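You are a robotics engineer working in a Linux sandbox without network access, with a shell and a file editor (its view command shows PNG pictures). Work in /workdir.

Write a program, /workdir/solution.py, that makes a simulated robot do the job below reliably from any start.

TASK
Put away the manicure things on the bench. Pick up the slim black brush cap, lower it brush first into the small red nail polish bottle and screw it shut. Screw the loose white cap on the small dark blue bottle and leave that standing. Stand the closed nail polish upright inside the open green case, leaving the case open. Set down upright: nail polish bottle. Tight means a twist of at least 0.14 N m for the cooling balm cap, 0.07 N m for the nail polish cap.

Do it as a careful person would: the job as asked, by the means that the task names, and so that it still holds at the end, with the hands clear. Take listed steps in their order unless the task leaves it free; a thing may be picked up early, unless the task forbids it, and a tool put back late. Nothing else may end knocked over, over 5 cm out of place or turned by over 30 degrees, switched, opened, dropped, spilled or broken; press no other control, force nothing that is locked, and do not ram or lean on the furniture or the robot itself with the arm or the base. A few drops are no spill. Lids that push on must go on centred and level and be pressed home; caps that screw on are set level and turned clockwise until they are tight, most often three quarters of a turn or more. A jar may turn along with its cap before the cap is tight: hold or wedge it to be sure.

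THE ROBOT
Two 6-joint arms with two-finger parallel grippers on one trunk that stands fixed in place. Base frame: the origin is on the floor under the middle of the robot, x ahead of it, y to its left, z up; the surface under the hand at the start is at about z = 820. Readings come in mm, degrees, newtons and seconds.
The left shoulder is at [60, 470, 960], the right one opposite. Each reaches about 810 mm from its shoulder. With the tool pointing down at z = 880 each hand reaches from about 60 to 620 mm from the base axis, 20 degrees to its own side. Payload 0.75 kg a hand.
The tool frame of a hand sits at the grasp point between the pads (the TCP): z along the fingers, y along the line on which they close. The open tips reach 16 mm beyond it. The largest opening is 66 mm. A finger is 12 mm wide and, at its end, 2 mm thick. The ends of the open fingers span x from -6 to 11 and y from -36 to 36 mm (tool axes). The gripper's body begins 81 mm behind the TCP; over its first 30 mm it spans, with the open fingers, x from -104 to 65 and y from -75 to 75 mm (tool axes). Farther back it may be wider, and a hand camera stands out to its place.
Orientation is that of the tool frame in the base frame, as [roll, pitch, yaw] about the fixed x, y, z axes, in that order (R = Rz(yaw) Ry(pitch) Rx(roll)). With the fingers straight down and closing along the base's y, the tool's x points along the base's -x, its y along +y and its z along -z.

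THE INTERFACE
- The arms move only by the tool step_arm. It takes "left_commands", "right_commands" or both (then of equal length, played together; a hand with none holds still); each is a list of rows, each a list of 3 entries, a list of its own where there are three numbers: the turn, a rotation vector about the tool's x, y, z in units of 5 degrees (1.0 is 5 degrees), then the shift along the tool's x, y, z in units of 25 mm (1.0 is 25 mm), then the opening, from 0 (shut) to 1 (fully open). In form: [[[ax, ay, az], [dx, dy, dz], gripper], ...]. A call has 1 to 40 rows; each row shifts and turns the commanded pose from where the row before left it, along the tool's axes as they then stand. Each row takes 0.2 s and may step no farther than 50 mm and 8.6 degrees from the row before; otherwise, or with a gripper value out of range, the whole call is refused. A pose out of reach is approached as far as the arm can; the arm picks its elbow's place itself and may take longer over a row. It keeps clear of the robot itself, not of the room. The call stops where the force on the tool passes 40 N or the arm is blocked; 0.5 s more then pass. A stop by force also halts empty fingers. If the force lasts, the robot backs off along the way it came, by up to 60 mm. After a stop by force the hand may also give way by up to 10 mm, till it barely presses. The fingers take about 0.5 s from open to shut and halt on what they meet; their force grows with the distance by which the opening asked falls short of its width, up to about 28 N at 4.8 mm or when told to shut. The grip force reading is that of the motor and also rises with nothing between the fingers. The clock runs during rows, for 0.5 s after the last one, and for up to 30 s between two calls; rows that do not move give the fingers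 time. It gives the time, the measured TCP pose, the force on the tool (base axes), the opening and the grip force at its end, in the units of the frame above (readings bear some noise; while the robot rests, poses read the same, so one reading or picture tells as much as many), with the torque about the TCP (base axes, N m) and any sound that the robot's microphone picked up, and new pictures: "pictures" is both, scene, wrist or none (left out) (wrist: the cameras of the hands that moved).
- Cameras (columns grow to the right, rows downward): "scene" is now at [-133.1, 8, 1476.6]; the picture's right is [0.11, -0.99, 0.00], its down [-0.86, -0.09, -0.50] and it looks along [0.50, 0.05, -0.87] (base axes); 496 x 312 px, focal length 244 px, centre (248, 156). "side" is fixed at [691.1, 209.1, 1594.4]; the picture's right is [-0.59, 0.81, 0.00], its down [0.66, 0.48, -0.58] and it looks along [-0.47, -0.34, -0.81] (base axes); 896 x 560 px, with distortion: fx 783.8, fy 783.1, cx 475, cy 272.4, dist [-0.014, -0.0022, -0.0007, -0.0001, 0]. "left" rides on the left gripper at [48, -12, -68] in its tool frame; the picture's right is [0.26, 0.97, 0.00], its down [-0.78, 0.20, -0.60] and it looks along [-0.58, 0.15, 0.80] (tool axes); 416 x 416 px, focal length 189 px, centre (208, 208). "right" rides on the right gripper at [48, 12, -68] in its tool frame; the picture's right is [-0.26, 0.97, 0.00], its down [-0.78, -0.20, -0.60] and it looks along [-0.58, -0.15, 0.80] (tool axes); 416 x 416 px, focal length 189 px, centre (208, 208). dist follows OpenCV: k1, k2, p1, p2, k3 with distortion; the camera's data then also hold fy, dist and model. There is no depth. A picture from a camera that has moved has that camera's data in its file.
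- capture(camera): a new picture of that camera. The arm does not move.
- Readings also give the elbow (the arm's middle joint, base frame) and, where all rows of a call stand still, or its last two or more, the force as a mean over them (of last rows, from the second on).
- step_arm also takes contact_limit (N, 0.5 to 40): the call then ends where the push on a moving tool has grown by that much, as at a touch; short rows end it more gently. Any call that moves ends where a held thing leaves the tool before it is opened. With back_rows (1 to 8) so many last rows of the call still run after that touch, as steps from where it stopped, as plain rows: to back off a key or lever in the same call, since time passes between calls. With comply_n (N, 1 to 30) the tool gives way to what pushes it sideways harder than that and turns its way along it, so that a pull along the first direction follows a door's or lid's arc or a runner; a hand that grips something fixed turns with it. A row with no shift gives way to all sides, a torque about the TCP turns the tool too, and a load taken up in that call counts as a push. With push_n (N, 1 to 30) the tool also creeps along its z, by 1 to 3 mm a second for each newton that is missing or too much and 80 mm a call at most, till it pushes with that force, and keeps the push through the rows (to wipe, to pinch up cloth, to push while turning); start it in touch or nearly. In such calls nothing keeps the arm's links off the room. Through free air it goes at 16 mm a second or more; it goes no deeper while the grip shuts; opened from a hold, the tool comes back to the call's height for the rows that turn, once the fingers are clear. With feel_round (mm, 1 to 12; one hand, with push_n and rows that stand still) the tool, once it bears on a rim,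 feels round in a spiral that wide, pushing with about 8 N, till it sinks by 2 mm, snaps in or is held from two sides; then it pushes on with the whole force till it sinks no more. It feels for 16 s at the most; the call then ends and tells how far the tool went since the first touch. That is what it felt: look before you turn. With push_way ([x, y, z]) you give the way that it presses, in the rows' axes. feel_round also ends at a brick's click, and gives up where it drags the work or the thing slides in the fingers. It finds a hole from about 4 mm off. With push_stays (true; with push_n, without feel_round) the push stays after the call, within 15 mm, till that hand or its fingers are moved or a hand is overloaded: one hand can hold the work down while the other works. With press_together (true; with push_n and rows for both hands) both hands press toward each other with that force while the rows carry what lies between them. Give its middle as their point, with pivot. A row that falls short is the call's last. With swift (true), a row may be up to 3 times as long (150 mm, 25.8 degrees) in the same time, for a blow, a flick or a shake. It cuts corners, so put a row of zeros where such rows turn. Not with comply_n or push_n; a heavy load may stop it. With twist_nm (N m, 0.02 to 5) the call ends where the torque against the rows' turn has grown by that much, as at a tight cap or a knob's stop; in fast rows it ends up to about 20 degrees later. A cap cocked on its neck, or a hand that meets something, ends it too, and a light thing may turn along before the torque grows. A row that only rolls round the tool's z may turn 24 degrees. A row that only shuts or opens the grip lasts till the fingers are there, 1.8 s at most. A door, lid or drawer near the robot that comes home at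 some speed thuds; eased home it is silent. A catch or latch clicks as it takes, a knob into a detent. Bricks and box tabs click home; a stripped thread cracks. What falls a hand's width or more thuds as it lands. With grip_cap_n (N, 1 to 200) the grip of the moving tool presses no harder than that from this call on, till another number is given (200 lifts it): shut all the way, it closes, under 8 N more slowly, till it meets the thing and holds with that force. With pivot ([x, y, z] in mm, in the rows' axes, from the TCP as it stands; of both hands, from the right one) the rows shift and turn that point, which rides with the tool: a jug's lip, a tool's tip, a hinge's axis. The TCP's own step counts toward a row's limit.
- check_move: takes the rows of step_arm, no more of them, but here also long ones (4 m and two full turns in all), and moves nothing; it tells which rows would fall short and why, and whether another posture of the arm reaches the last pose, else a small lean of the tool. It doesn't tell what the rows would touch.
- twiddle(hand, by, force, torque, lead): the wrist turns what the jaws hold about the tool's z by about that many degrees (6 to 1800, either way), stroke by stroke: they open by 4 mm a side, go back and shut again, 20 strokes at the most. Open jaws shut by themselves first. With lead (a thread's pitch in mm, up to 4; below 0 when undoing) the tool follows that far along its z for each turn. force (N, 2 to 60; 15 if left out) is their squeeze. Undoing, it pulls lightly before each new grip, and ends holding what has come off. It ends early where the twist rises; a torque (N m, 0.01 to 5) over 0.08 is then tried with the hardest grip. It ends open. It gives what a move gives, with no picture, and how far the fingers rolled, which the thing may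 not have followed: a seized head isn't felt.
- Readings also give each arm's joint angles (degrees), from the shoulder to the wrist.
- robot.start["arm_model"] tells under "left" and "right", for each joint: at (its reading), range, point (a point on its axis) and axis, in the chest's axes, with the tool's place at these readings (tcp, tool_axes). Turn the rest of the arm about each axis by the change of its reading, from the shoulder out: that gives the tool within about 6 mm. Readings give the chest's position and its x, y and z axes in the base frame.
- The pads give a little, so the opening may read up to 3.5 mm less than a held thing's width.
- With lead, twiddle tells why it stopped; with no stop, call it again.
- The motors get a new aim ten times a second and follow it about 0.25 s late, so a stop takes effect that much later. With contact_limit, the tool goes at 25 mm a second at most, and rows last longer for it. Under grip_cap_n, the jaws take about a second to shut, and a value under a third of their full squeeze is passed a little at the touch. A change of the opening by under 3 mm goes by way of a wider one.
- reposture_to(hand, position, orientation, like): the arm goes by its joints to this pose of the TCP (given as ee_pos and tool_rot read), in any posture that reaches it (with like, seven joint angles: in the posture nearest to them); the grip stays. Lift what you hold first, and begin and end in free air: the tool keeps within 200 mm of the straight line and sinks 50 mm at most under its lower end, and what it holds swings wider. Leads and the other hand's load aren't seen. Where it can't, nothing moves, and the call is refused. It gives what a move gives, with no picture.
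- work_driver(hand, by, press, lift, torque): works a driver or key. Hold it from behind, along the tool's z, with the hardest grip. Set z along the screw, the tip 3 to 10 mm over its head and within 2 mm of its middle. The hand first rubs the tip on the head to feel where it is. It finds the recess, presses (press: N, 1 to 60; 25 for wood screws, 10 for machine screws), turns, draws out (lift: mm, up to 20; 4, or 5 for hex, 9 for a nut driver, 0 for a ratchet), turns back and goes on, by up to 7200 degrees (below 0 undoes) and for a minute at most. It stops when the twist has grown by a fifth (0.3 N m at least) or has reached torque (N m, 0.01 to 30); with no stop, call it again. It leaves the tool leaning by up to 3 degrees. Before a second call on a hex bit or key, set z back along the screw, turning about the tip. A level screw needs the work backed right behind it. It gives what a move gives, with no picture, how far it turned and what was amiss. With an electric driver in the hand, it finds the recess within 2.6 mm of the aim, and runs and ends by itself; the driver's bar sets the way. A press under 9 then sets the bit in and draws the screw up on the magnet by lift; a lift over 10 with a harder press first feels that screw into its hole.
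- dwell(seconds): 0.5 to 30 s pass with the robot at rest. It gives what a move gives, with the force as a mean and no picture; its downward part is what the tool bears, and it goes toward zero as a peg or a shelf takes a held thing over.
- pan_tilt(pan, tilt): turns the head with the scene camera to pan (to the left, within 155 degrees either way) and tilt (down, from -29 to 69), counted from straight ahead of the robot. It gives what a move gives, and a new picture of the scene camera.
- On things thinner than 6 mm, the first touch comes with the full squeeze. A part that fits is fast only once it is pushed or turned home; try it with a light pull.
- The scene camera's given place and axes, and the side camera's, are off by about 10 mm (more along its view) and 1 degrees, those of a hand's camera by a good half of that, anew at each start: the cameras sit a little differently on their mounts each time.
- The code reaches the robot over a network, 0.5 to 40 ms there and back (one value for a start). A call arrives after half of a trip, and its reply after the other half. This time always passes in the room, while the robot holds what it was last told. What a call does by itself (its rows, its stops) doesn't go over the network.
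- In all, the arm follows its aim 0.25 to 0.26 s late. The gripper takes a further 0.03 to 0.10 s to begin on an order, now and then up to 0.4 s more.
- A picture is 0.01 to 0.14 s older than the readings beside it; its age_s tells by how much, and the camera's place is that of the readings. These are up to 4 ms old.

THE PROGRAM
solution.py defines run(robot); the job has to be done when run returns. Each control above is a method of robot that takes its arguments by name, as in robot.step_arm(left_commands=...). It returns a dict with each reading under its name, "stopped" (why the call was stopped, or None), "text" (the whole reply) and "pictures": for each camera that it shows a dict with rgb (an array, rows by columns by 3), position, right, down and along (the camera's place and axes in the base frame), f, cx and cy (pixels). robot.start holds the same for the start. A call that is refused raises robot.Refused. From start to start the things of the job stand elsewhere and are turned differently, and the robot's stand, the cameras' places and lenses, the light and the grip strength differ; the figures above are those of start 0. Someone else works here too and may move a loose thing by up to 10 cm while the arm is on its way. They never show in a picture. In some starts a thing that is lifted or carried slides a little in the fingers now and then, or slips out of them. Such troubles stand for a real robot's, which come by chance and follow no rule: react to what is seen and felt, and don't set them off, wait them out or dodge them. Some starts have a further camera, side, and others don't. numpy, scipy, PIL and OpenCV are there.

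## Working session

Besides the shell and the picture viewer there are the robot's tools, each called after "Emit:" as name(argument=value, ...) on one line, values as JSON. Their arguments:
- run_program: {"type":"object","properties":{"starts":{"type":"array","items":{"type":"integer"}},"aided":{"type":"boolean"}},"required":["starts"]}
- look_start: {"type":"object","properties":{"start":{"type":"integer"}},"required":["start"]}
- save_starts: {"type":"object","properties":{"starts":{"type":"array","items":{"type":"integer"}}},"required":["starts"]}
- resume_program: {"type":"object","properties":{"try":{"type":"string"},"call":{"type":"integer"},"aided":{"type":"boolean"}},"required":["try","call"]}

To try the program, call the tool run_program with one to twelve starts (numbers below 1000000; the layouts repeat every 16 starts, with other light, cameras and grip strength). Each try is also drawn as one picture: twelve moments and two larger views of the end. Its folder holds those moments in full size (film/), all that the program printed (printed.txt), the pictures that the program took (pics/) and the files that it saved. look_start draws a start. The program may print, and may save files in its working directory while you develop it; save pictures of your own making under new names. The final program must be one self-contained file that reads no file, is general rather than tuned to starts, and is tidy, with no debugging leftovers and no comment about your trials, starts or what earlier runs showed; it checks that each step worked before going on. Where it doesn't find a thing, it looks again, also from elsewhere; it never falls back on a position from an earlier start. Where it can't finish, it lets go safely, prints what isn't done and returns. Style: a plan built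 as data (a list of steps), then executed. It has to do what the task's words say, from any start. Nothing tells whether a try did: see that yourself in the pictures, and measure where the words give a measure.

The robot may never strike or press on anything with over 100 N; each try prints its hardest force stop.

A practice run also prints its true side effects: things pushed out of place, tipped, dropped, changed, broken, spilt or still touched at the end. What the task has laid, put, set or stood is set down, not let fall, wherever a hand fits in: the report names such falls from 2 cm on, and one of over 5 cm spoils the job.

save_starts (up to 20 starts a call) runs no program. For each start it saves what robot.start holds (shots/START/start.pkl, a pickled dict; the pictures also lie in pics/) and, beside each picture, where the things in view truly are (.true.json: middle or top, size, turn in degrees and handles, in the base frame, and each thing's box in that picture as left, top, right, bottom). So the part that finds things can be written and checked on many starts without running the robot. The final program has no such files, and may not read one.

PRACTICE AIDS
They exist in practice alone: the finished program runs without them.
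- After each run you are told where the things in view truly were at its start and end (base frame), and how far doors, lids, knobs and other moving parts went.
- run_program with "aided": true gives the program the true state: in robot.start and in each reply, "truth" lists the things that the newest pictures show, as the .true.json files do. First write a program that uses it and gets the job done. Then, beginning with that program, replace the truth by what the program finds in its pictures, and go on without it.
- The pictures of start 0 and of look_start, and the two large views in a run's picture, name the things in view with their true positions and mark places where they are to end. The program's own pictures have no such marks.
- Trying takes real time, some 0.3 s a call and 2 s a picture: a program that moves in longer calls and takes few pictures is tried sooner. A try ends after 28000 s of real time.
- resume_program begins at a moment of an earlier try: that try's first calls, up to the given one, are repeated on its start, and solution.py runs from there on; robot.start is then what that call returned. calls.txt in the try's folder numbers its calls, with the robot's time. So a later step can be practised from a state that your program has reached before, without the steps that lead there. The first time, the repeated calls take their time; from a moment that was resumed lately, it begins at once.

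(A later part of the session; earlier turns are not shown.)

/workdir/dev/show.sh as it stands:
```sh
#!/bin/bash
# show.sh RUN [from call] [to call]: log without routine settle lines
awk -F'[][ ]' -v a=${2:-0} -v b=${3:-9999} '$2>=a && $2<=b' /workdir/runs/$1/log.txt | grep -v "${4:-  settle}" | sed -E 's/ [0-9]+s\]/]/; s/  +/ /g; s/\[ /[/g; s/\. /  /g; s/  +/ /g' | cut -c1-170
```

```bash
cd /workdir; cat src/i_job.py src/j_plan.py
```

```text
# ------------------------------------------------------------------- the job

WORK_AREA = np.array(list(itertools.product(range(315, 480, 10), range(-330, 331, 10))), float)
NEAR_HOME = 30.0  # how far from its first place the blue bottle may be left
CASE_FLOOR = np.array([0.0, -3.0, 3.0])
IDLE_TORQUE = 0.06  # what the wrist reads while it turns freely
# Where a cap feels for the neck, in tool axes.
NUDGES = [np.zeros(3)] * 2 + [1.1 * yaw(angle)[:, 0] for angle in (180, 0, 120, 300, 240, 60)]


class Job:
    """The steps of the job. Each does nothing if its aim is already reached."""

    def __init__(self, robot):
        self.rig = Rig(robot)
        self.world = World(self.rig)
        self.hands = Hands(self.rig, self.world)
        self.in_doubt = False

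    def calibrate(self):
        if self.world.clutter is None:
            self.world.calibrate()

    def spots(self, thing, wish, count=3):
        """The best free spots of the bench for a thing, as (cost, place); wish gives each place's own cost."""
        room = self.world.space(without=[thing]).room(WORK_AREA) - thing.shape.radius
        places = np.c_[WORK_AREA, np.full(len(room), self.world.z)]
        costs = wish(places) + (np.maximum(0, 55 - room) / 25) ** 2 + BLOCKED * (room < 18)
        spots = []
        for i in np.argsort(costs):
            if len(spots) < count and all(norm(places[i] - place) > 25 for _, place in spots):
                spots.append((costs[i], places[i]))
        return spots

    def goals(self, thing, wish):
        return [goal for cost, place in self.spots(thing, wish) for goal in standing(place, cost)]

    @staticmethod
    def upright_reach(arm, places, height):
        """The cost of reaching down to some places from this height over them."""
        spare = arm.chain.upper + arm.chain.fore - np.linalg.norm(
            places + UP * (height + arm.chain.hand) - arm.chain.shoulder, axis=-1)
        return (np.maximum(0, 30 - spare) / 20) ** 2 + BLOCKED * (spare < 12)

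    @staticmethod
    def leaning_reach(arm, places):
        """The cost of reaching some places with a hand that may lean."""
        return (np.maximum(0, np.linalg.norm(places - arm.chain.shoulder, axis=-1) - 560) / 90) ** 2

    def turning_cost(self, arm, bottle, place):
        """The cost of a hand's turning a bottle's cap all round at a place."""
        space, body = self.world.space(without=[bottle, bottle.cap]), Body(bottle.cap.grip.opening)
        over = place + UP * (bottle.cap_grip.height + PAD)
        return (self.upright_reach(arm, place, bottle.cap_grip.height + PAD + STANDOFF)
                + max(space.risk(body, arm.facing(over, roll=roll)) for roll in range(0, 360, 30)))

    def make_room(self, bottle):
        """Have a bottle stand where a hand can get its cap and turn it all round."""
        world, cap = self.world, bottle.cap
        if bottle.stage == TIGHT or bottle.held_by_cap and angle_between(bottle.in_hand.R[:, 2], -UP) < 15:
            return
        extra = {arm: 0.0 for arm in self.rig.arms}
        if bottle.stage == OPEN:
            extra = {arm: BLOCKED * (cap.arm is not arm) if cap.arm else
                     min(3.0, self.upright_reach(arm, cap.pose.p, cap.grip.height + PAD + STANDOFF))
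                     + norm(cap.pose.p - arm.chain.shoulder) / 100 for arm in extra}
        extra = {arm: cost - min(extra.values()) for arm, cost in extra.items()}
        here = bottle.pose.p
        staying = min(cost + self.turning_cost(arm, bottle, here) for arm, cost in extra.items())
        if bottle.arm:
            staying = np.inf
        if staying < 1.2:
            return
        spots = []
        for arm, cost in extra.items():
            def wish(places):
                far = np.linalg.norm(places - bottle.home, axis=1)
                return (far / 200 + 0.7 * (bottle is world.balm and far > NEAR_HOME)
                        + self.upright_reach(arm, places, bottle.cap_grip.height + PAD + STANDOFF))
            spots += [(cost + own, self.turning_cost(arm, bottle, place), place)
                      for own, place in self.spots(bottle, wish, 8) if cost + own < BLOCKED]
        spots = sorted(spots, key=lambda spot: spot[0] + spot[1])[:3]
        if not spots:
            raise Trouble(f"there is no room for the {bottle.name}")
        if staying > spots[0][1] + 0.6:
            least = spots[0][0] + spots[0][1]
            self.hands.bring(bottle, [goal for a, b, place in spots for goal in standing(place, a + b - least)])

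    def put_cap_on(self, bottle):
        """Pick up a bottle's cap and lower it onto the neck, watched by both hands' cameras."""
        world, hands, cap = self.world, self.hands, bottle.cap
        if bottle.stage > OPEN:
            return
        mouth = bottle.bare.height
        lift = mouth - bottle.seat + SLIDE + 8
        seats = standing(bottle.pose(UP * bottle.seat))
        if not cap.arm:
            hands.take(cap, hands.plan_pick(cap, seats, lift, lean_cost=6, unwound=True))
            hands.lift(cap)
        hands.carry(cap, seats, lift, unwound=True)
        arm, other = cap.arm, self.rig.other(cap.arm)
        world.confirm(bottle, [world.look(arm)])
        eyes = [arm] + [other] * hands.watch(other, bottle.pose(UP * mouth), [bottle, cap])
        if not any(self.enter(bottle, eyes, nudge) for nudge in NUDGES):
            hands.lift(cap)
            raise Trouble(f"the {cap.name} does not find the neck")
        for height in np.arange(mouth - 13, bottle.seat + 7, -9):
            hands.hold_at(cap, bottle.pose(UP * height), 0.8, 3, askew=90, tries=4)
        seated = hands.lower(cap, bottle.pose(UP * bottle.seat))
        views = world.views_of(bottle, [world.look(eye) for eye in eyes])
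        pose, score = fit_shape(bottle.bare, views, bottle.pose, ON_BENCH)
        seated = seated and score > SEEN and norm((pose.p - cap.pose.p)[:2]) < 3.5
        bottle.reach_stage(CAPPED)
        bottle.hand_to(arm, bottle.pose if seated else cap.pose @ Pose(-UP * bottle.seat), bottle.cap_grip)
        cap.hand_to(None)
        if not seated:
            self.try_thread(bottle, eyes)

    def enter(self, bottle, eyes, nudge):
        """Line a cap up over its bottle and lower it a little; tells whether it passed the neck's rim."""
        world, cap, arm = self.world, bottle.cap, bottle.cap.arm
        mouth = world.z + bottle.bare.height
        for _ in range(4):
            views = [world.look(eye) for eye in eyes]
            if cap.pose.p[2] < mouth - 3:
                return True
            world.confirm_pair(bottle, views)
            over = np.r_[(bottle.pose.p + arm.pose.R @ nudge)[:2], mouth]
            if norm((over - cap.pose.p)[:2]) < 0.9 and cap.pose.p[2] < mouth + 5:
                break
            self.hands.hold_at(cap, over + UP * 12, 3, 11, tries=3)
            self.hands.sink(cap, over)
        for depth in (4.5, 6.0):
            self.rig.shift(arm, over - UP * depth - cap.pose.p, speed=20)
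            self.rig.pause(arm)
            if cap.pose.p[2] < mouth - 3:
                return True
        self.rig.shift(arm, UP * 14)
        return False

    def take_cap(self, bottle):
        """Grip the cap of a standing bottle straight from above, with the wrist unwound."""
        self.hands.take(bottle, self.hands.plan_pick(bottle, [], grips=[bottle.cap_grip], leans=[0], unwound=True))

    @staticmethod
    def well_gripped(bottle, arm):
        return arm.grip == 0 and abs(arm.width - bottle.cap_grip.width) < 2.5

    def coaxial(self, bottle, arm):
        """Whether a hand holds a bottle's cap so that a roll of the wrist turns it cleanly."""
        held = arm.pose.inverse() @ bottle.pose
        pad = held(UP * bottle.cap_grip.height) - UP * PAD
        return (self.well_gripped(bottle, arm) and norm(pad[:2]) < 3 and abs(pad[2]) < 5
                and angle_between(held.R[:, 2], -UP) < 5)

    def screw(self, bottle):
        """Press the cap on and turn it clockwise as far as the wrist goes."""
        world, rig, hands = self.world, self.rig, self.hands
        if bottle.stage > CAPPED:
            return
        if bottle.arm and not (self.coaxial(bottle, bottle.arm) and bottle.arm.roll < -60):
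            hands.release(bottle, world.z)
        if not bottle.arm:
            self.take_cap(bottle)
        arm, other = bottle.arm, rig.other(bottle.arm)
        eyes = [arm] + [other] * hands.watch(other, bottle.pose(UP * bottle.bare.height), [bottle])
        rig.twist(arm, ROLL_END - arm.roll, push_n=8, push_way=list(-arm.chain.forward(arm.aim).R[2]))
        bottle.hand_to(arm, straightened(bottle.pose, np.r_[bottle.pose.p[:2], world.z]))
        self.try_thread(bottle, eyes)

    def try_thread(self, bottle, eyes):
        """Lift a cap a little; its thread has taken if the bottle is seen to come along."""
        below = straightened(bottle.pose, np.r_[bottle.pose.p[:2], self.world.z])
        self.hands.lift(bottle, 20)
        cap = bottle.pose(bottle.cap.shape.parts[0][0] + UP * bottle.seat)
        views = [self.world.look(eye).behind([cap]) for eye in eyes]
        turns = [Pose(R=yaw(angle)) for angle in range(0, bottle.shape.period, 30)]
        stayed = best_fit(bottle.bare, views, [below @ t for t in turns], ON_BENCH)
        came = best_fit(bottle.bare, views, [bottle.pose @ t for t in turns], [3, 3, 3, 2, 2, 15])
        if came[1] < max(stayed[1], 0.75 * SEEN):
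            bottle.leave_cap()
            self.hands.lift(bottle.cap, bottle.bare.height - bottle.seat + 10)
            raise Trouble(f"the thread of the {bottle.cap.name} did not take")
        bottle.hand_to(bottle.arm, came[0])
        bottle.reach_stage(SCREWED)

    def tighten(self, bottle):
        """Hold the bottle in one hand and turn the cap with the other until the torque says it is tight."""
        hands = self.hands
        if bottle.stage == TIGHT:
            return
        if not bottle.arm:
            self.take_cap(bottle)
            hands.lift(bottle)
        arm = bottle.arm
        arounds = range(0, 360, 90 if bottle.grip.square else 15)
        hands.meet(bottle, bottle.grip, [grasp_pose(bottle.grip, around, 90) for around in arounds], turning=True)
        try:
            for _ in range(4):
                if not (self.coaxial(bottle, arm) and arm.roll < 70):
                    self.regrip(bottle)
                if self.turn_tight(bottle, arm):
                    bottle.reach_stage(TIGHT)
                    break
            else:
                raise Trouble(f"the {bottle.cap.name} did not get tight")
            if not self.well_gripped(bottle, arm):
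                self.regrip(bottle)
        finally:
            if self.well_gripped(bottle, arm):
                bottle.hand_to(arm, grip=bottle.cap_grip)
            hands.draw_back(self.rig.other(bottle.arm))

    def turn_tight(self, bottle, arm):
        """Turn a cap until the torque stays at twice the tight one, or the fingers keep slipping above that.

        The joint sticks and slips, so the torque is a mean over some small steps. A cap that
        slips wanders out of the fingers, so the turning also ends when they close in.
        """
        width, torques, firm, slipping = arm.width, [], 0, 0
        for _ in range(60):
            if arm.roll >= ROLL_END - 2 or arm.width <= width - 1.2 or firm == 3 or slipping == 18:
                break
            self.rig.twist(arm, 2, rest=0)
            torques.append(arm.torque - IDLE_TORQUE)
            load = sum(torques[-6:]) / 6 / bottle.torque
            firm, slipping = firm + (load > 2.1), slipping + (load > 1.2)
        return firm > 0 or slipping == 18

    def regrip(self, bottle):
        """While one hand holds a bottle crosswise, the other takes its cap anew with the wrist unwound."""
        rig, holder, arm = self.rig, bottle.arm, self.rig.other(bottle.arm)
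        rig.set_grip(arm, bottle.cap_grip.opening)
        rig.move({arm: arm.pose.backed(25)}, 50)
        tools = [grasp_pose(bottle.cap_grip, around, 0) for around in range(0, 360, 10)]
        tool = min(tools, key=lambda tool: arm.strain(bottle.pose @ tool) * 30
                   + arm.chain.sense * arm.joints_for(bottle.pose @ tool)[5])
        rig.move({arm: (bottle.pose @ tool).backed(25)})
        self.world.confirm_held(bottle, [self.world.look(arm), self.world.look(holder)])
        rig.settle(arm, bottle.pose @ tool)
        rig.set_grip(arm, 0)
        if not self.well_gripped(bottle, arm):
            raise Trouble(f"the fingers missed the {bottle.cap.name}")

    def set_aside(self, bottle):
        """Stand a closed bottle on the bench, where the hand that reaches the case can get it."""
        case = self.world.case
        if not bottle.arm:
            return
        arm = min(self.rig.arms, key=lambda arm: norm(case.pose.p - arm.chain.shoulder))
        self.hands.bring(bottle, self.goals(bottle, lambda places: (
            self.leaning_reach(arm, places) + self.upright_reach(bottle.arm, places, 120)
            + np.linalg.norm(places - case.pose.p, axis=1) / 300)))

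    def put_back(self, bottle):
        """Stand a bottle where it stood at first."""
        home, arm = bottle.home, bottle.arm
        if bottle.held_by_cap:
            self.hands.bring(bottle, self.goals(bottle, lambda places: (
                self.upright_reach(arm, places, 130) + np.linalg.norm(places - home, axis=1) / 25)))
        if bottle.arm or bottle.strayed or norm((bottle.pose.p - home)[:2]) > NEAR_HOME:
            shifts = [(0, 0, 0)] + [yaw(angle)[:, 0] * 15 for angle in (120, 180, 240)]
            self.hands.bring(bottle, [goal for shift in shifts for goal in standing(home + shift, norm(shift) / 40)])

    def stowed(self, bottle):
        place = self.world.case.pose.inverse()(bottle.pose.p)
        return not bottle.arm and bottle.upright and abs(place[0]) < 36 and abs(place[1]) < 20

    def stow(self, bottle):
        """Stand a bottle in the open case."""
        case = self.world.case
        if bottle.strayed or not self.stowed(bottle):
            self.hands.bring(bottle, standing(case.pose(CASE_FLOOR)), lift=36 + SLIDE + 8, into=case)
        if not self.stowed(bottle):
            raise Trouble(f"the {bottle.name} does not stand in the case")

    def look_over(self, bottle):
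        """See that a bottle still stands as it was left."""
        self.clear_hands()
        self.world.confirm(bottle, best_views(self.world.survey(self.rig.arms), bottle.middle))

    def take_stock(self):
        """See what the hands still hold, and find what is lost. In doubt, empty them and look in any case."""
        world = self.world
        for arm in self.rig.arms:
            thing = world.load(arm)
            if thing and not arm.holds(thing.held_at):
                self.hands.give_up(thing)
        if self.in_doubt:
            self.empty_hands(but=[world.polish.cap])
        for arms in ([arm for arm in self.rig.arms if not world.load(arm)], self.rig.arms):
            if arms and (self.in_doubt or any(thing.lost for thing in world.things)):
                self.in_doubt = False
                for arm in sorted(self.rig.arms, key=lambda arm: arm.pose.p[2]):
                    self.hands.park(arm)
                world.find_all(world.survey(arms))
        for thing in world.things:
            if thing.lost:
                raise Trouble(f"the {thing.name} is nowhere to be seen")

    def set_down(self, thing):
        """Stand a held thing on a free spot near its first place."""
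        self.hands.bring(thing, self.goals(thing, lambda places: (
            self.upright_reach(thing.arm, places, 130) + np.linalg.norm(places - thing.home, axis=1) / 200)))

    def empty_hands(self, but=()):
        """Set down what the hands hold. The brush cap won't stand, so it is best kept."""
        for thing in self.world.things:
            if thing.arm and thing not in but:
                with contextlib.suppress(Trouble):
                    self.set_down(thing)
                if thing.arm:
                    self.hands.let_go(thing.arm)

    def move_aside(self, thing):
        """Move a thing, standing or lying, to a roomy spot between the arms; tells whether a hand could get it."""
        hands = self.hands
        goals = self.goals(thing, lambda places: sum(self.leaning_reach(arm, places) for arm in self.rig.arms)
                           + BLOCKED * (np.linalg.norm((places - thing.middle)[:, :2], axis=1) < 30))
        if not thing.arm:
            grasp = (hands.plan_pick(thing, goals) if thing.upright else
                     hands.plan_pick(thing, [], grips=thing.shared + thing.grips, leans=CROSSWISE + SLANTING))
            if not grasp:
                return False
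            hands.take(thing, grasp)
            hands.lift(thing)
        if thing.pose.R[2, 2] > 0.5:
            hands.bring(thing, goals)
        else:
            lying = Pose(UP * thing.shape.radius, thing.pose.R) @ Pose(-thing.shape.middle)
            hands.carry(thing, [(cost, goal @ lying) for cost, goal in goals])
            hands.let_go(thing.arm)
        return True

    def free_up(self):
        """Move aside what no hand could get at, or else the nearest thing that crowds it."""
        things, brush = self.world.things, self.world.polish.cap
        for thing in things:
            if thing.awkward:
                self.empty_hands(but=[thing, brush])
                thing.awkward = False
                gaps = {other: norm(other.middle - thing.middle) for other in things
                        if other.grip and not (other is brush and brush.upright)}
                any(self.move_aside(other) for other in sorted(gaps, key=gaps.get) if gaps[other] < 120)

    def right_fallen(self):
        """Pick up what lies on its side, and turn it upright by passing it to the other hand."""
        hands = self.hands
        for thing in self.world.things:
            if not thing.arm and not thing.upright:
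                self.empty_hands()
                hands.take(thing, hands.plan_pick(thing, [], grips=thing.shared[:1], leans=CROSSWISE))
                hands.lift(thing)
            if thing.held_crosswise:
                hands.hand_over(thing)
                if isinstance(thing, Bottle):
                    self.set_down(thing)

    def clear_hands(self):
        """Set down whatever is still held, and take both hands away."""
        self.empty_hands()
        for arm in self.rig.arms:
            self.hands.park(arm)


# ------------------------------------------------------------------ the plan

TRIES_A_STEP, TRIES_IN_ALL = 6, 20
SETBACKS = (Trouble, ValueError, cv2.error)  # the last two come from a fit that a picture can't support

# Each step: what it does, the method that does it, and the bottles that it is about.
PLAN = [
    ("look over the bench", Job.calibrate),
    ("find the things", Job.take_stock),
    ("free up what no hand could get at", Job.free_up),
    ("right what has fallen", Job.right_fallen),
    ("make room for the nail polish", Job.make_room, "polish"),
    ("lower the brush cap into the nail polish", Job.put_cap_on, "polish"),
    ("screw the brush cap on", Job.screw, "polish"),
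    ("tighten the brush cap", Job.tighten, "polish"),
    ("set the nail polish down", Job.set_aside, "polish"),
    ("make room for the blue bottle", Job.make_room, "balm"),
    ("put the white cap on the blue bottle", Job.put_cap_on, "balm"),
    ("screw the white cap on", Job.screw, "balm"),
    ("tighten the white cap", Job.tighten, "balm"),
    ("leave the blue bottle standing in its place", Job.put_back, "balm"),
    ("stand the nail polish in the case", Job.stow, "polish"),
    ("see that the blue bottle still stands", Job.look_over, "balm"),
    ("take the hands away", Job.clear_hands),
]


def carry_out(job, plan):
    """Go through a plan, from its top again after any trouble; gives the steps that are left undone."""
    failures, done = collections.Counter(), 0
    while sum(failures.values()) < TRIES_IN_ALL and max(failures.values(), default=0) < TRIES_A_STEP:
        for index, (words, step, *bottles) in enumerate(plan):
            try:
                step(job, *[getattr(job.world, name) for name in bottles])
            except SETBACKS as trouble:
                print(f"Could not {words}: {trouble}.")
                failures[index] += 1
                job.in_doubt = failures[index] % 2 == 0
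                done = index if bottles else done
                break
        else:
            return []
    return plan[done:-1]


def run(robot):
    job = Job(robot)
    undone = carry_out(job, PLAN)
    if undone and job.world.clutter is not None:
        with contextlib.suppress(*SETBACKS):
            job.clear_hands()
    print("Not done: " + "; ".join(step[0] for step in undone) + "." if undone else "The job is done.")
```

```bash
cd /workdir; ls runs | tail -20; cat dev/trace.py; cat dev/brief.sh dev/sum.sh dev/mk.sh
```

```text
048_start43
048_start48
048_start97
049_start210
049_start211
049_start212
049_start213
049_start214
049_start217
049_start218
049_start220
049_start221
049_start222
049_start223
050_start222
050_start224
050_start225
050_start227
050_start231
050_start232
# ---- dev harness: tracing, pictures, resume states
import pickle,time,sys,traceback
np.set_printoptions(precision=1,suppress=True,linewidth=200)
class Proxy:
    def __init__(s,r,n=0): s.r=r; s.n=n; s.start=r.start; s.Refused=r.Refused; s.last=r.start; s.truth={}; s.see(r.start)
    def see(s,rep):
        for t in rep.get('truth',[]):
            if 'centre' in t:
                o=s.truth.get(t['name'])
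                if o and 'tooth' not in t['name'] and sum(u['name']==t['name'] for u in rep['truth'])==1 and 'tip' not in t['name'] and not t['name'].startswith(('nail polish','cooling')) and (norm(np.subtract(t['centre'],o['centre']))>1.5 or abs(wrap(t.get('yaw',0)-o.get('yaw',0)))>2): log('MOVED',t['name'],o['centre'],t['centre'])
                s.truth[t['name']]=t
    def __getattr__(s,k):
        f=getattr(s.r,k)
        def g(**kw):
            s.n+=1; rep=f(**kw); s.see(rep)
            if 'clock' in rep: s.last=rep
            for l in rep['text'].split('\n'):
                if 'sound' in l.lower() or 'heard' in l.lower(): log('SOUND',l[:120])
            if rep.get('stopped'): log('STOP',rep['stopped'][:150])
            return rep
        return g
LOG=open('log.txt','w'); PICS=[]; G={}; VIEWS=[]
def log(*a,loud=False):
    P=G.get('P'); t='[%d %.0fs]'%(P.n,P.last.get('clock',0)) if P else ''
    print(t,*a,file=LOG,flush=True)
    if loud: print(t,*a)
TN={'nail polish':'nail polish bottle','blue bottle':'cooling balm bottle','brush cap':'nail polish cap','white cap':'cooling balm cap','green case':'travel soap case'}
def desc(th):
    z=G['job'].world.z; p=th.pose; t=G['P'].truth.get(TN[th.name]); h=getattr(th,'bare',th.shape).height/2 if th.grip else 18
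    s='%s %s tilt%.1f'%(th.name,p.p-[0,0,z],angle_between(p.R[:,2],UP))
    if th.arm: s+=' inhand%s a%.1f w%.1f'%(th.in_hand(UP*th.held_at.height)-[0,0,7] if th.held_at else '',angle_between(th.in_hand.R[:,2],-UP),th.arm.width)
    if t: s+=' | err%s tilt%s yaw%s'%(p(UP*h)-t['centre']-G.get('off',0),t['tilt'],t['yaw'])
    return s
def crop(v,P,half,out=200,marks=()):
    c=v.project(P); k=out/(2*half); M=np.array([[k,0,out/2-k*c[0]],[0,k,out/2-k*c[1]]])
    im=cv2.warpAffine(np.uint8(np.clip(v.rgb*215,0,255)),M,(out,out),flags=cv2.INTER_CUBIC)
    for pts,col in marks:
        for u in np.atleast_2d(pts):
            if len(u): cv2.circle(im,tuple(np.round((M@[*u,1])*4).astype(int)),3,col,-1,cv2.LINE_AA,2)
    return im
def shot(th,views,tag):
    for v in views:
        S=Sighting(th.shape,th.pose,v,2); m=abs(S.misfit(th.pose))<1; d=max((th.middle-v.camera.p)@v.camera.R[:,2],30)
        im=crop(v,th.middle,max(th.shape.height*.8,32)*189/d,200,[(S.edges[m],(0,255,0)),(S.edges[~m],(255,0,0))])[::-1,::-1].copy()
        cv2.putText(im,'%d %s %s'%(G['P'].n,v.arm.hand[0],tag),(2,12),0,.42,(255,0,255),1); PICS.append(im)
def wrapm(cls,name,after):
    f=getattr(cls,name)
    def g(self,*a,**k):
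        t=time.process_time(); ok=False; r=None
        try: r=f(self,*a,**k); ok=True; return r
        finally: after(self,a,k,r,ok,time.process_time()-t)
    setattr(cls,name,g)
_bf=best_fit
def best_fit(*a,**k):
    r=_bf(*a,**k); G['score']=r[1]; G.setdefault('scores',[]).append(round(r[1],2)); return r
CASES=[]
def _pre(name):
    f=getattr(World,name)
    def g(self,th,views):
        t=G['P'].truth.get(TN[th.name])
        CASES.append(dict(n=G['P'].n,name=th.name,stage=getattr(th,'stage',0),p=th.pose.p,R=th.pose.R,tool=th.arm and (th.arm.pose.p,th.arm.pose.R),truth=t,off=G.get('off',0),z=self.z,
            views=[(np.uint8(np.clip(v.rgb*160,0,255)),v.camera.p,v.camera.R,np.packbits(v.hidden),v.f,v.centre) for v in self.views_of(th,views)]))
        return f(self,th,views)
    setattr(World,name,g)
_pre('confirm'); _pre('confirm_held')
def _c(self,a,k,r,ok,t): log(' fit %.2f'%G['score'],desc(a[0]),'' if ok else 'FAIL'); shot(a[0],a[1],'%.2f'%G['score'])
wrapm(World,'confirm',_c); wrapm(World,'confirm_held',_c)
wrapm(World,'search',lambda s,a,k,r,ok,t:log(' search',r,len(a[1]),desc(a[0]) if a[0].pose else a[0].name))
def _g(g): return g and '%s lean%.0f q6 %.0f h%.0f'%(g.arm.hand,angle_between(g.tool.R[:,2],-UP),G['q'](g),g.grip.height)
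def _p(s,a,k,r,ok,t): G['q']=lambda g:g.arm.joints_for(a[0].pose@g.tool)[5]; log(' plan',a[0].name,_g(r),r and r.grip.play,'%.1fs'%t)
wrapm(Hands,'plan_pick',_p)
def _a(a): return '%s %s q6 %.0f F%s w%.1f'%(a.hand[0],a.pose.p-[0,0,G['job'].world.z],a.q[5],a.force.round(0),a.width)
wrapm(Hands,'travel',lambda s,a,k,r,ok,t:log('  travel',_a(a[0]),'off',a[0].pose.p-a[1].p,'%.1fs'%t))
wrapm(Rig,'settle',lambda s,a,k,r,ok,t:log('  settle',_a(a[0]),'off',a[0].pose(a[4] if len(a)>4 else (0,0,0))-a[1](a[4] if len(a)>4 else (0,0,0))))
wrapm(Rig,'set_grip',lambda s,a,k,r,ok,t:log('  grip',_a(a[0])))
def _tw(s,a,k,r,ok,t):
    if a[1]>2: log('  twist %.0f'%a[1],_a(a[0]),'T %.2f'%a[0].torque)
    else: G.setdefault('tq',[]).append('%.0f'%(100*a[0].torque))
wrapm(Rig,'twist',_tw)
wrapm(Job,'turn_tight',lambda s,a,k,r,ok,t:log('  tight',r,_a(a[1]),' '.join(G.pop('tq',[])),[G['P'].truth.get(TN[x.name],{}).get('yaw') for x in (a[0],a[0].cap)]))
wrapm(Job,'enter',lambda s,a,k,r,ok,t:log('  enter',r,a[0].name[0],a[2],'at',a[0].cap.arm.pose.R.T@(a[0].cap.pose.p-a[0].pose(UP*a[0].bare.height)),_a(a[0].cap.arm)))
wrapm(Job,'try_thread',lambda s,a,k,r,ok,t:log('  thread',ok,G['scores'][-2:]))
wrapm(Hands,'plan_meeting',lambda s,a,k,r,ok,t:log(' meeting',r and r[0].p,'%.1fs'%t))
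wrapm(Hands,'lower',lambda s,a,k,r,ok,t:log('  lower',r,'foot %.1f'%(a[0].pose.p[2]-a[1][2]),_a(a[0].arm) if a[0].arm else ''))
def save(job):
    P=job.rig.robot; job.rig.robot=None
    import io
    class Pk(pickle.Pickler):
        def persistent_id(self,o):
            if type(o) is Tone: return [k for k,v in globals().items() if v is o][0]
            if isinstance(o,type) and globals().get(o.__name__) is o and o.__module__==Pose.__module__: return o.__name__
    Pk(open('state_%d.pkl'%P.n,'wb')).dump((job,G.get('off',0))); job.rig.robot=P
def load(path):
    class Up(pickle.Unpickler):
        def persistent_load(self,k): return globals()[k]
    return Up(open(path,'rb')).load()
def finish():
    if PICS:
        for i in range(0,len(PICS),40):
            ims=PICS[i:i+40]; ims=ims+[ims[0]*0]*(-len(ims)%8); cv2.imwrite('sheet%d.png'%(i//40),np.vstack([np.hstack(ims[j:j+8]) for j in range(0,len(ims),8)])[...,::-1])
    pickle.dump(CASES,open('cases.pkl','wb'))
def _cal(s,a,k,r,ok,t):
    P=G['P']; e=[th.pose.p[:2]-P.truth[TN[th.name]]['centre'][:2] for th in s.placed if TN[th.name] in P.truth]
    if e: G['off']=np.r_[np.median(e,0),s.z-820]
    log('z %.1f'%s.z,G.get('off'),'%.0fs'%t)
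wrapm(World,'calibrate',_cal)
def rel():
    T=G['P'].truth; f=lambda c,b:'%.0f'%((T[b]['yaw']-T[c]['yaw'])%360) if c in T and b in T else '-'
    return 'rel '+f('nail polish cap','nail polish bottle')+' '+f('cooling balm cap','cooling balm bottle')
def traced(words,step):
    def g(job,*a):
        G['n0']=G['P'].n; G['words']=words
        if G.get('saved')!=G['P'].n and job.world.clutter is not None: save(job); G['saved']=G['P'].n
        try: step(job,*a)
        except Trouble as t: log('TROUBLE',words,':',t); raise
        finally:
            if G['n0']!=G['P'].n: log('== (from %d)'%G['n0'],words,rel())
    return g
PLAN=[(w,traced(w,s),*b) for w,s,*b in PLAN]
_run=run; _Job=Job
def run(robot):
    global Job,TRIES_IN_ALL
    TRIES_IN_ALL=ATTEMPTS
    P=G['P']=Proxy(robot,int(STATE.split('_')[-1][:-4]) if STATE else 0)
    def make(r):
        global Job
        Job=_Job
        if STATE:
            job,G['off']=load(STATE); job.rig.robot=P
            for a in job.rig.arms: a.read(robot.start); a.unmet=np.zeros(6)
            new=World(job.rig); w=job.world
            for o,n in zip((w.polish,w.balm,w.case,w.polish.cap,w.balm.cap),(new.polish,new.balm,new.case,new.polish.cap,new.balm.cap)):
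                o.shared=n.shared
                for k,v in n.__dict__.items(): o.__dict__.setdefault(k,v)
        else: job=Job(P)
        G['job']=job; return job
    Job=make
    try: _run(P)
    except Exception: log(traceback.format_exc()[-700:],loud=True)
    finally: finish()
wrapm(Job,'move_aside',lambda s,a,k,r,ok,t:log('  aside',a[0].name,r))
wrapm(Job,'regrip',lambda s,a,k,r,ok,t:log('  regrip',ok))
def _pp(s,a,k,r,ok,t):
    if ok:
        b=a[0]; c=b.cap; T=G['P'].truth; R=c.arm.pose.R; e=(c.pose.p-b.pose(UP*b.bare.height))@R
        tr=(np.subtract(T[TN[c.name]]['centre'],T[TN[b.name]]['centre'])*[1,1,0]@R)[:2] if TN[c.name] in T and TN[b.name] in T else ''
        log('  pair',c.name[0],e,tr)
wrapm(World,'confirm_pair',_pp)
#!/bin/bash
# brief.sh RUN [from] [to]: only plans, troubles, steps, lowers, odd fits
/workdir/dev/show.sh $1 ${2:-0} ${3:-9999} | grep -E "plan|TROUBLE|==|lower|aside|search|FAIL|DROP|MOVED|STOP|SOUND|enter|thread|tight|regrip" | sed -E 's/ rel .*//; s/ yaw.*[0-9]//; s/ q6 -?[0-9]+//; s/ [0-9.]+s$//' | cut -c1-${W:-115}
#!/bin/bash
# sum.sh RUNGLOB: one block per run: turns of the caps, entries, torques, troubles
for d in /workdir/runs/$1; do python3 - $d <<'PY'
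import sys,re
L=open(sys.argv[1]+'/log.txt').read().split('\n'); out=[]
for k,(a,b,c) in enumerate((('lower the brush','screw the brush','set the nail polish down'),('put the white','screw the white','leave the blue'))):
    r=[]
    for w in (a,b,c):
        m=[l for l in L if '== ' in l and w in l and 'rel' in l]
        v=m[-1].split('rel')[1].split()[k] if m else '-'
        r.append(None if v=='-' else float(v))
    if None not in r: out.append('turn %d+%d'%((r[1]-r[0])%360,(r[2]-r[1]+30)%360-30))
T=[]
for l in L:
    if '  tight' in l:
        t=list(map(int,l.split(' w')[1].split('[')[0].split()[1:])); T.append('%s n%d T%.0f'%(l.split()[3][0],len(t),sum(t[-6:])/6))
print(sys.argv[1].split('/')[-1],*out,'|',*T,'| enter',''.join(l.split()[3][0] for l in L if '  enter' in l),'lower',''.join(l.split()[3][0] for l in L if '  lower' in l),'regrip',sum('regrip' in l for l in L),'minfit',min(re.findall(r'fit (\d\.\d\d)','\n'.join(L)) or ['-']),*[l.split(']')[0].split()[0]+']'+l.split(':')[-1][:40] for l in L if 'TROUBLE' in l or 'MOVED' in l or 'SOUND' in l or 'STOP' in l])
PY
done
#!/bin/bash
# build a traced development version: mk.sh [attempts] [state] [extra file]
cd /workdir; (cat src/*.py; cat dev/trace.py; echo "ATTEMPTS=${1:-4}"; if [ -n "$2" ]; then echo "STATE='/workdir/runs/$2.pkl'"; else echo "STATE=None"; fi; [ -n "$3" ] && cat $3) > solution.py; python3 -m py_compile solution.py
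```

```bash
cd /workdir; cat src/b_robot.py
```

```text
# ----------------------------------------------------------------- the robot

FULL_OPEN = 66.0
BLOCKED = 10.0  # the cost from which a pose or a way counts as impossible
ROLL_END = 166.0
JOINT_LAG = np.array([0.09, 0.72, 0.29, 0.08, 0.18, 0.15])  # degrees lost to friction
JOINT_FINE = np.array([0.06, 0.06, 0.1, 0.04, 0.04, 0.4])  # degrees not worth a move


def camera_pose(picture):
    axes = np.c_[picture["right"], picture["down"], picture["along"]]
    return Pose(picture["position"], Rotation.from_matrix(axes).as_matrix())


class Arm:
    """One arm with its calibration: the pose readings' bias, joint offsets, sag and the hand camera's mount."""

    def __init__(self, hand, start):
        self.hand = hand
        self.side = 1.0 if hand == "left" else -1.0
        self.chain = Chain(start["arm_model"][hand], np.round(start["chest position"]))
        self.bias, self.errors = np.zeros(6), np.zeros(len(CALIBRATION_SPREAD))
        self.read(start)
        self.slack, self.unmet = np.zeros(6), np.zeros(6)
        self.grip = self.width
        self.mount = self.reading.inverse() @ camera_pose(start["pictures"][hand])

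    def read(self, reply):
        axes = Rotation.from_euler("xyz", reply[self.hand + "_tool_rot"], degrees=True)
        self.reading = Pose(reply[self.hand + "_ee_pos"], axes.as_matrix())
        self.q = self.chain.inverse(self.reading.nudged(self.bias))
        self.width = reply[self.hand + "_width"]
        self.force = np.array(reply.get(self.hand + "_mean force", reply[self.hand + "_force"]))
        self.moment = np.array(reply[self.hand + "_moment"])

    def joints_by(self, camera):
        """The joint readings that a picture's given camera pose stands for."""
        return self.chain.inverse(camera @ self.mount.inverse())

    def align(self, views):
        """Fit the bias and the mount, so that the readings agree with the views' given camera poses."""
        def misfit(x):
            gaps = [(view.reading.nudged(x[:6]) @ self.mount.nudged(x[6:])).inverse() @ view.given for view in views]
            return np.concatenate([np.r_[gap.p / 0.15, turn_of(gap.R) / 0.04] for gap in gaps])

        x = least_squares(misfit, np.zeros(12), np.repeat([1, 0.1, 1.5, 0.15], 3))[0]
        self.bias, self.mount = x[:6], self.mount.nudged(x[6:])
        for view in views:
            view.q = self.joints_by(view.given)

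    def offsets(self, q, errors=None):
        """What has to be added to the read joint angles q to get the true ones."""
        e = self.errors if errors is None else errors
        fore, hand = np.sin(np.radians([q[1] + q[2], q[1] + q[2] + q[4]]))
        bracket = np.radians(q[5])
        sag = [0, e[12] * np.sin(np.radians(q[1])), e[13] * (fore - 1),
               e[14] * np.sin(bracket), e[15] * hand + e[16] * np.cos(bracket), 0]
        return e[:6] + sag

    def tool_at(self, q, errors=None):
        return self.chain.forward(q + self.offsets(q, errors))

    def eye(self, errors=None):
        """The camera's pose in the tool frame."""
        return self.mount.nudged((self.errors if errors is None else errors)[6:12])

    @property
    def pose(self):
        return self.tool_at(self.q)

    @property
    def aim(self):
        """The joint angles that the motors are pulling toward."""
        return self.q + self.slack

    @property
    def roll(self):
        """How far the last joint has turned clockwise."""
        return self.chain.sense * self.q[5]

    @property
    def torque(self):
        """The last motor's clockwise torque, friction included."""
        return -self.moment @ self.chain.forward(self.q).R[:, 2]

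    def holds(self, grip):
        return self.grip == 0 and self.width > 0.45 * grip.width

    def joints_for(self, pose):
        """The joint readings at which the tool truly has this pose."""
        q = self.chain.inverse(pose)
        q = q - self.offsets(q - self.errors[:6])
        q[5] = wrap(q[5])
        return q

    def strain(self, pose):
        """How awkward a pose is for the arm: near 0 if easy, BLOCKED or more if out of reach."""
        spare = self.chain.stretch(pose)
        if not 10 < spare < 400:
            return BLOCKED
        q = self.joints_for(pose)
        low, high = self.chain.limits.T
        if q[4] < 16 or abs(q[3]) > 90 or np.any((q < low + 4) | (q > high - 4)):
            return BLOCKED
        return (max(0, 35 - spare) / 25) ** 2 + 0.4 * (q[3] / 60) ** 2 + (max(0, 35 - q[4]) / 25) ** 2

    def reaches(self, pose):
        return self.strain(pose) < BLOCKED

    def heading(self, place):
        return bearing(np.asarray(place)[:2] - self.chain.shoulder[:2])

    def facing(self, place, lean=0.0, roll=0.0, swerve=0.0):
        """A pose at a place, fingers down, leaning away from the shoulder and rolled clockwise."""
        return Pose(place, yaw(self.heading(place) + swerve) @ turn([0, -lean, 0]) @ DOWN @ yaw(roll))

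    def path(self, q, speed, start=None):
        """Joint aims along a straight line from the present aim to q, one for each row."""
        start = self.aim if start is None else start
        plain = np.array([1, 1, 1, 1, 1, 0])
        a, b = self.chain.forward(start * plain), self.chain.forward(q * plain)
        swung, rolled = norm(turn_of(a.R.T @ b.R)), abs(q[5] - start[5])
        rows = int(max(norm(b.p - a.p) / (0.2 * speed), (swung + rolled) / 7.2)) + 1
        aims = [self.chain.inverse(a.toward(b, part)) + (start + part * (q - start)) * (1 - plain)
                for part in np.arange(1, rows + 1) / rows]
        return list(np.clip(aims, *(self.chain.limits + [1, -1]).T))

    def path_to(self, q, speed, start=None):
        """Joint aims that end at the readings q, allowing for each joint's friction."""
        way = q - (self.q if start is None else start)
        kept = self.aim if start is None else q
        return self.path(np.where(abs(way) > JOINT_FINE, q + JOINT_LAG * np.sign(way), kept), speed, start)

    def rows(self, aims):
        """Rows for step_arm that pass through these aims, and the slack that they leave in the joints."""
        rows, last, q = [], self.chain.forward(self.aim), self.q
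        for aim in aims:
            pose = self.chain.forward(aim)
            step = last.inverse() @ pose
            rows.append([list(turn_of(step.R) / 5), list(step.p / 25),
                         float(np.clip(self.grip / FULL_OPEN, 0, 1))])
            last, q = pose, np.clip(q, aim - JOINT_LAG, aim + JOINT_LAG)
        return rows, aims[-1] - q


class Rig:
    """Both arms, moved in true coordinates."""

    def __init__(self, robot):
        self.robot = robot
        self.arms = [Arm(hand, robot.start) for hand in HANDS]

    def other(self, arm):
        return self.arms[arm is self.arms[0]]

    def play(self, paths, rest=0, **options):
        """Play joint aims for one or both arms."""
        length = max(len(aims) for aims in paths.values()) + rest
        plays = {arm: arm.rows(aims + [aims[-1]] * (length - len(aims))) for arm, aims in paths.items()}
        for first in range(0, length, 40):
            commands = {arm.hand + "_commands": rows[first:first + 40] for arm, (rows, _) in plays.items()}
            try:
                reply = self.robot.step_arm(**commands, **options)
            except self.robot.Refused as refusal:
                raise Trouble(f"a move was refused: {refusal}")
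            for arm in self.arms:
                arm.read(reply)
            for arm, (_, slack) in plays.items():
                arm.slack = slack * (not reply["stopped"])
            if reply["stopped"]:
                raise Trouble("a move was " + reply["stopped"])
        for arm, aims in paths.items():
            arm.unmet = arm.unmet + aims[-1] - arm.aim

    @contextlib.contextmanager
    def touching(self, arm):
        """For moves that end in a touch: what the arm could not follow is then taken back, so that it won't press."""
        arm.unmet = np.zeros(6)
        yield
        aims = arm.path(arm.aim, 120, start=arm.aim + arm.unmet)
        arm.slack, slack = arm.slack + arm.unmet, arm.slack
        self.play({arm: aims})
        arm.slack = slack

    def move(self, goals, speed=120.0, rest=1):
        """Move in a straight line to {arm: pose}."""
        self.play({arm: arm.path_to(arm.joints_for(pose), speed) for arm, pose in goals.items()}, rest)

    def shift(self, arm, shift, point=(0, 0, 0), level=False, speed=40.0):
        """Shift a point of the tool without turning the aim; if level, the height is left to itself."""
        aim, goal, step = arm.chain.forward(arm.aim), arm.pose(point) + shift, np.zeros(3)
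        for _ in range(25):
            q = arm.chain.inverse(aim.shifted(step))
            reached = arm.tool_at(np.clip(arm.q, q - JOINT_LAG, q + JOINT_LAG))
            step += 0.7 * (goal - reached(point)) * [1, 1, not level]
        self.play({arm: arm.path(arm.chain.inverse(aim.shifted(step)), speed)})

    def settle(self, arm, pose, within=0.6, height=1.2, point=(0, 0, 0), speed=50.0, tries=9):
        """Move until a point of the tool lies so near to where the pose puts it, across and in height."""
        bearing_up = arm.force[2]
        for n in range(tries):
            off, askew = pose(point) - arm.pose(point), norm(turn_of(arm.pose.R.T @ pose.R))
            if norm(off) > 40 or askew > (1.2 if n < 2 else 3.0):
                self.move({arm: pose}, speed)
            elif norm(off[:2]) > within or abs(off[2]) > height:
                self.shift(arm, off, point, level=abs(off[2]) < height, speed=speed)
            else:
                return
            if arm.force[2] > max(bearing_up, 0) + 24:
                self.shift(arm, UP * 6)
                raise Trouble("the hand met something")

    def twist(self, arm, degrees, rest=1, **options):
        """Roll the tool clockwise."""
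        rolls = np.linspace(0, degrees, int(degrees / 8) + 2)[1:]
        self.play({arm: [arm.aim + [0, 0, 0, 0, 0, arm.chain.sense * roll] for roll in rolls]}, rest, **options)

    def pause(self, arm):
        self.play({arm: [arm.aim]}, 3)

    def set_grip(self, arm, width):
        arm.grip = width
        self.pause(arm)

    def look(self, arm):
        """A view from a hand's camera, whose place also tells how the arm has crept since its last move."""
        picture, aim = self.robot.capture(camera=arm.hand)["pictures"][arm.hand], arm.aim
        arm.q = arm.joints_by(camera_pose(picture))
        arm.slack = aim - arm.q
        return View(arm, picture)
```

```bash
cd /workdir; for d in runs/04[89]* runs/050*; do echo $d; grep "  tight" $d/log.txt | sed -E 's/.* w([0-9.]+) /w\1 /' | cut -c1-200; done; ls runs/050_start231; cat runs/050_start231/printed.txt | head; ls runs/050_start231/*.txt
```

```text
runs/048_start103
w14.0 2 2 9 8 13 11 16 13 10 32 39 38 18 18 [175.0, 15.0]
w21.6 24 22 23 11 14 34 36 19 36 36 25 40 33 37 35 54 45 47 [20.0, 117.0]
runs/048_start33
w13.7 6 19 9 8 21 13 12 29 15 23 31 31 28 22 [-1.0, 4.0]
w21.2 22 13 10 4 10 33 31 30 20 28 20 30 36 39 39 34 60 43 59 [52.0, -167.0]
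runs/048_start40
w13.7 2 28 27 5 29 9 10 5 38 29 30 17 17 22 [-90.0, 36.0]
w21.9 5 7 12 5 24 38 12 15 34 19 17 20 27 44 67 66 55 26 [161.0, 148.0]
runs/048_start43
w13.9 4 8 10 9 11 26 27 18 13 35 31 33 [-82.0, 18.0]
w21.5 26 13 32 12 12 26 19 23 29 24 20 32 32 39 57 43 60 38 [-161.0, 9.0]
runs/048_start48
w14.0 20 7 9 13 6 13 15 15 12 15 9 12 8 13 10 16 10 16 15 19 30 24 20 22 23 32 [-102.0, 27.0]
w21.7 20 20 12 11 15 27 27 32 17 33 26 20 31 32 36 35 40 31 57 30 19 51 [-160.0, 162.0]
runs/048_start97
w13.7 14 18 16 13 15 23 15 12 18 33 36 31 24 [10.0, 14.0]
w21.8 21 2 12 8 15 30 25 24 22 24 28 42 45 34 44 53 49 [54.0, 174.0]
runs/049_start210
w13.8 4 8 7 1 12 14 7 13 10 12 12 16 15 18 14 19 31 24 27 31 24 [-179.0, -6.0]
w21.7 20 25 8 29 34 34 41 44 41 27 37 [106.0, 9.0]
runs/049_start211
w13.9 7 11 17 10 21 9 10 20 17 14 13 12 10 12 20 21 22 14 19 24 29 27 24 [2.0, 39.0]
w21.8 3 4 5 5 11 9 29 16 42 21 21 26 21 31 58 42 61 36 49 [-15.0, 114.0]
runs/049_start212
w14.0 5 10 29 9 27 13 30 14 17 39 19 31 [5.0, 16.0]
w21.9 5 7 33 34 14 38 33 28 29 29 28 37 60 57 62 49 [-154.0, -93.0]
runs/049_start213
w13.8 6 8 11 8 9 8 8 12 16 18 13 10 10 7 8 20 19 19 21 23 20 15 23 14 10 33 29 35 25 28 [91.0, 5.0]
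w21.8 2 26 7 22 11 10 13 17 15 22 20 22 25 35 53 56 40 63 36 [34.0, 137.0]
runs/049_start214
w14.0 8 15 8 22 7 7 7 14 34 22 14 37 32 24 [93.0, -18.0]
w21.5 5 21 19 9 22 10 20 39 36 20 34 20 37 38 48 58 43 71 [91.0, 118.0]
runs/049_start217
w14.0 1 31 34 6 9 33 7 18 8 14 11 8 16 28 19 28 23 17 25 18 [3.0, -15.0]
w21.9 5 24 15 15 27 19 24 18 38 21 26 39 19 16 30 18 25 29 25 27 22 33 31 40 34 35 35 [57.0, 111.0]
runs/049_start218
w14.0 16 23 25 24 31 14 13 [-5.0, 28.0]
w21.4 23 23 11 29 15 16 18 19 15 17 23 20 27 27 36 33 47 21 23 27 37 20 33 16 33 39 18 44 14 31 30 35 [-163.0, -92.0]
runs/049_start220
w14.0 5 10 12 14 8 10 14 12 16 15 10 8 11 17 25 13 13 15 19 30 15 14 18 19 26 16 20 19 19 25 24 14 12 13 [6.0, 45.0]
w21.8 1 4 4 9 31 12 34 17 36 41 22 39 19 49 51 49 42 [180.0, 120.0]
runs/049_start221
w14.0 29 5 7 15 30 33 16 16 12 37 32 8 13 9 9 15 18 38 13 12 7 18 12 14 11 24 35 [1.0, -7.0]
w22.0 20 3 10 9 10 14 40 43 29 20 23 21 48 36 42 38 54 33 57 [-130.0, 42.0]
runs/049_start222
w12.7 10 11 17 15 12 12 14 18 25 5 8 11 31 3 31 33 11 28 27 15 [-1.0, 59.0]
w21.9 6 10 8 27 16 15 24 29 21 25 31 37 35 48 61 62 70 [137.0, -4.0]
runs/049_start223
w13.9 4 13 23 10 16 23 15 22 20 21 23 23 14 19 15 17 17 19 11 14 23 26 24 [-91.0, 60.0]
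w21.8 29 31 24 12 35 14 13 18 25 22 21 26 31 47 57 63 39 51 [-125.0, -11.0]
runs/050_start222
w14.0 6 7 6 34 11 11 6 34 20 36 38 19 39 [-5.0, 57.0]
w22.0 4 7 25 27 30 30 16 37 38 24 41 27 42 43 63 52 [161.0, 15.0]
runs/050_start224
w14.0 29 11 28 16 23 16 24 26 24 32 [-98.0, 30.0]
w21.7 5 9 32 29 13 22 23 18 17 45 48 48 32 34 62 47 [-158.0, 163.0]
runs/050_start225
w13.9 25 29 20 -2 18 18 9 8 11 32 10 18 13 17 23 5 9 28 18 16 16 31 10 20 12 [-5.0, 1.0]
w21.3 2 3 6 8 10 13 24 23 26 22 19 22 32 26 20 40 31 12 32 19 19 28 33 33 34 31 46 37 16 29 [55.0, 172.0]
runs/050_start227
w14.0 17 9 6 6 4 9 21 18 20 16 40 12 39 26 [-9.0, 33.0]
w22.2 4 3 10 13 9 16 39 21 24 22 20 48 35 35 41 44 53 47 [-17.0, 111.0]
runs/050_start231
w14.2 8 7 7 9 6 7 36 17 19 13 25 11 13 8 13 16 14 40 16 23 15 27 22 8 9 14 37 11 8 [170.0, 9.0]
w21.9 2 3 10 8 16 23 13 18 18 39 28 26 39 53 42 48 60 [21.0, 123.0]
runs/050_start232
w13.8 20 9 23 11 12 7 30 19 23 20 29 12 12 31 [4.0, 2.0]
w22.1 1 7 12 10 14 13 15 23 44 43 46 48 62 66 [148.0, 132.0]
calls.txt
cases.pkl
film
film.png
log.txt
pics
printed.txt
sheet0.png
solution.py
state_145.pkl
state_159.pkl
state_190.pkl
state_198.pkl
state_231.pkl
state_24.pkl
state_244.pkl
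state_267.pkl
state_289.pkl
state_47.pkl
state_87.pkl
state_95.pkl
The job is done.
runs/050_start231/calls.txt
runs/050_start231/log.txt
runs/050_start231/printed.txt
```

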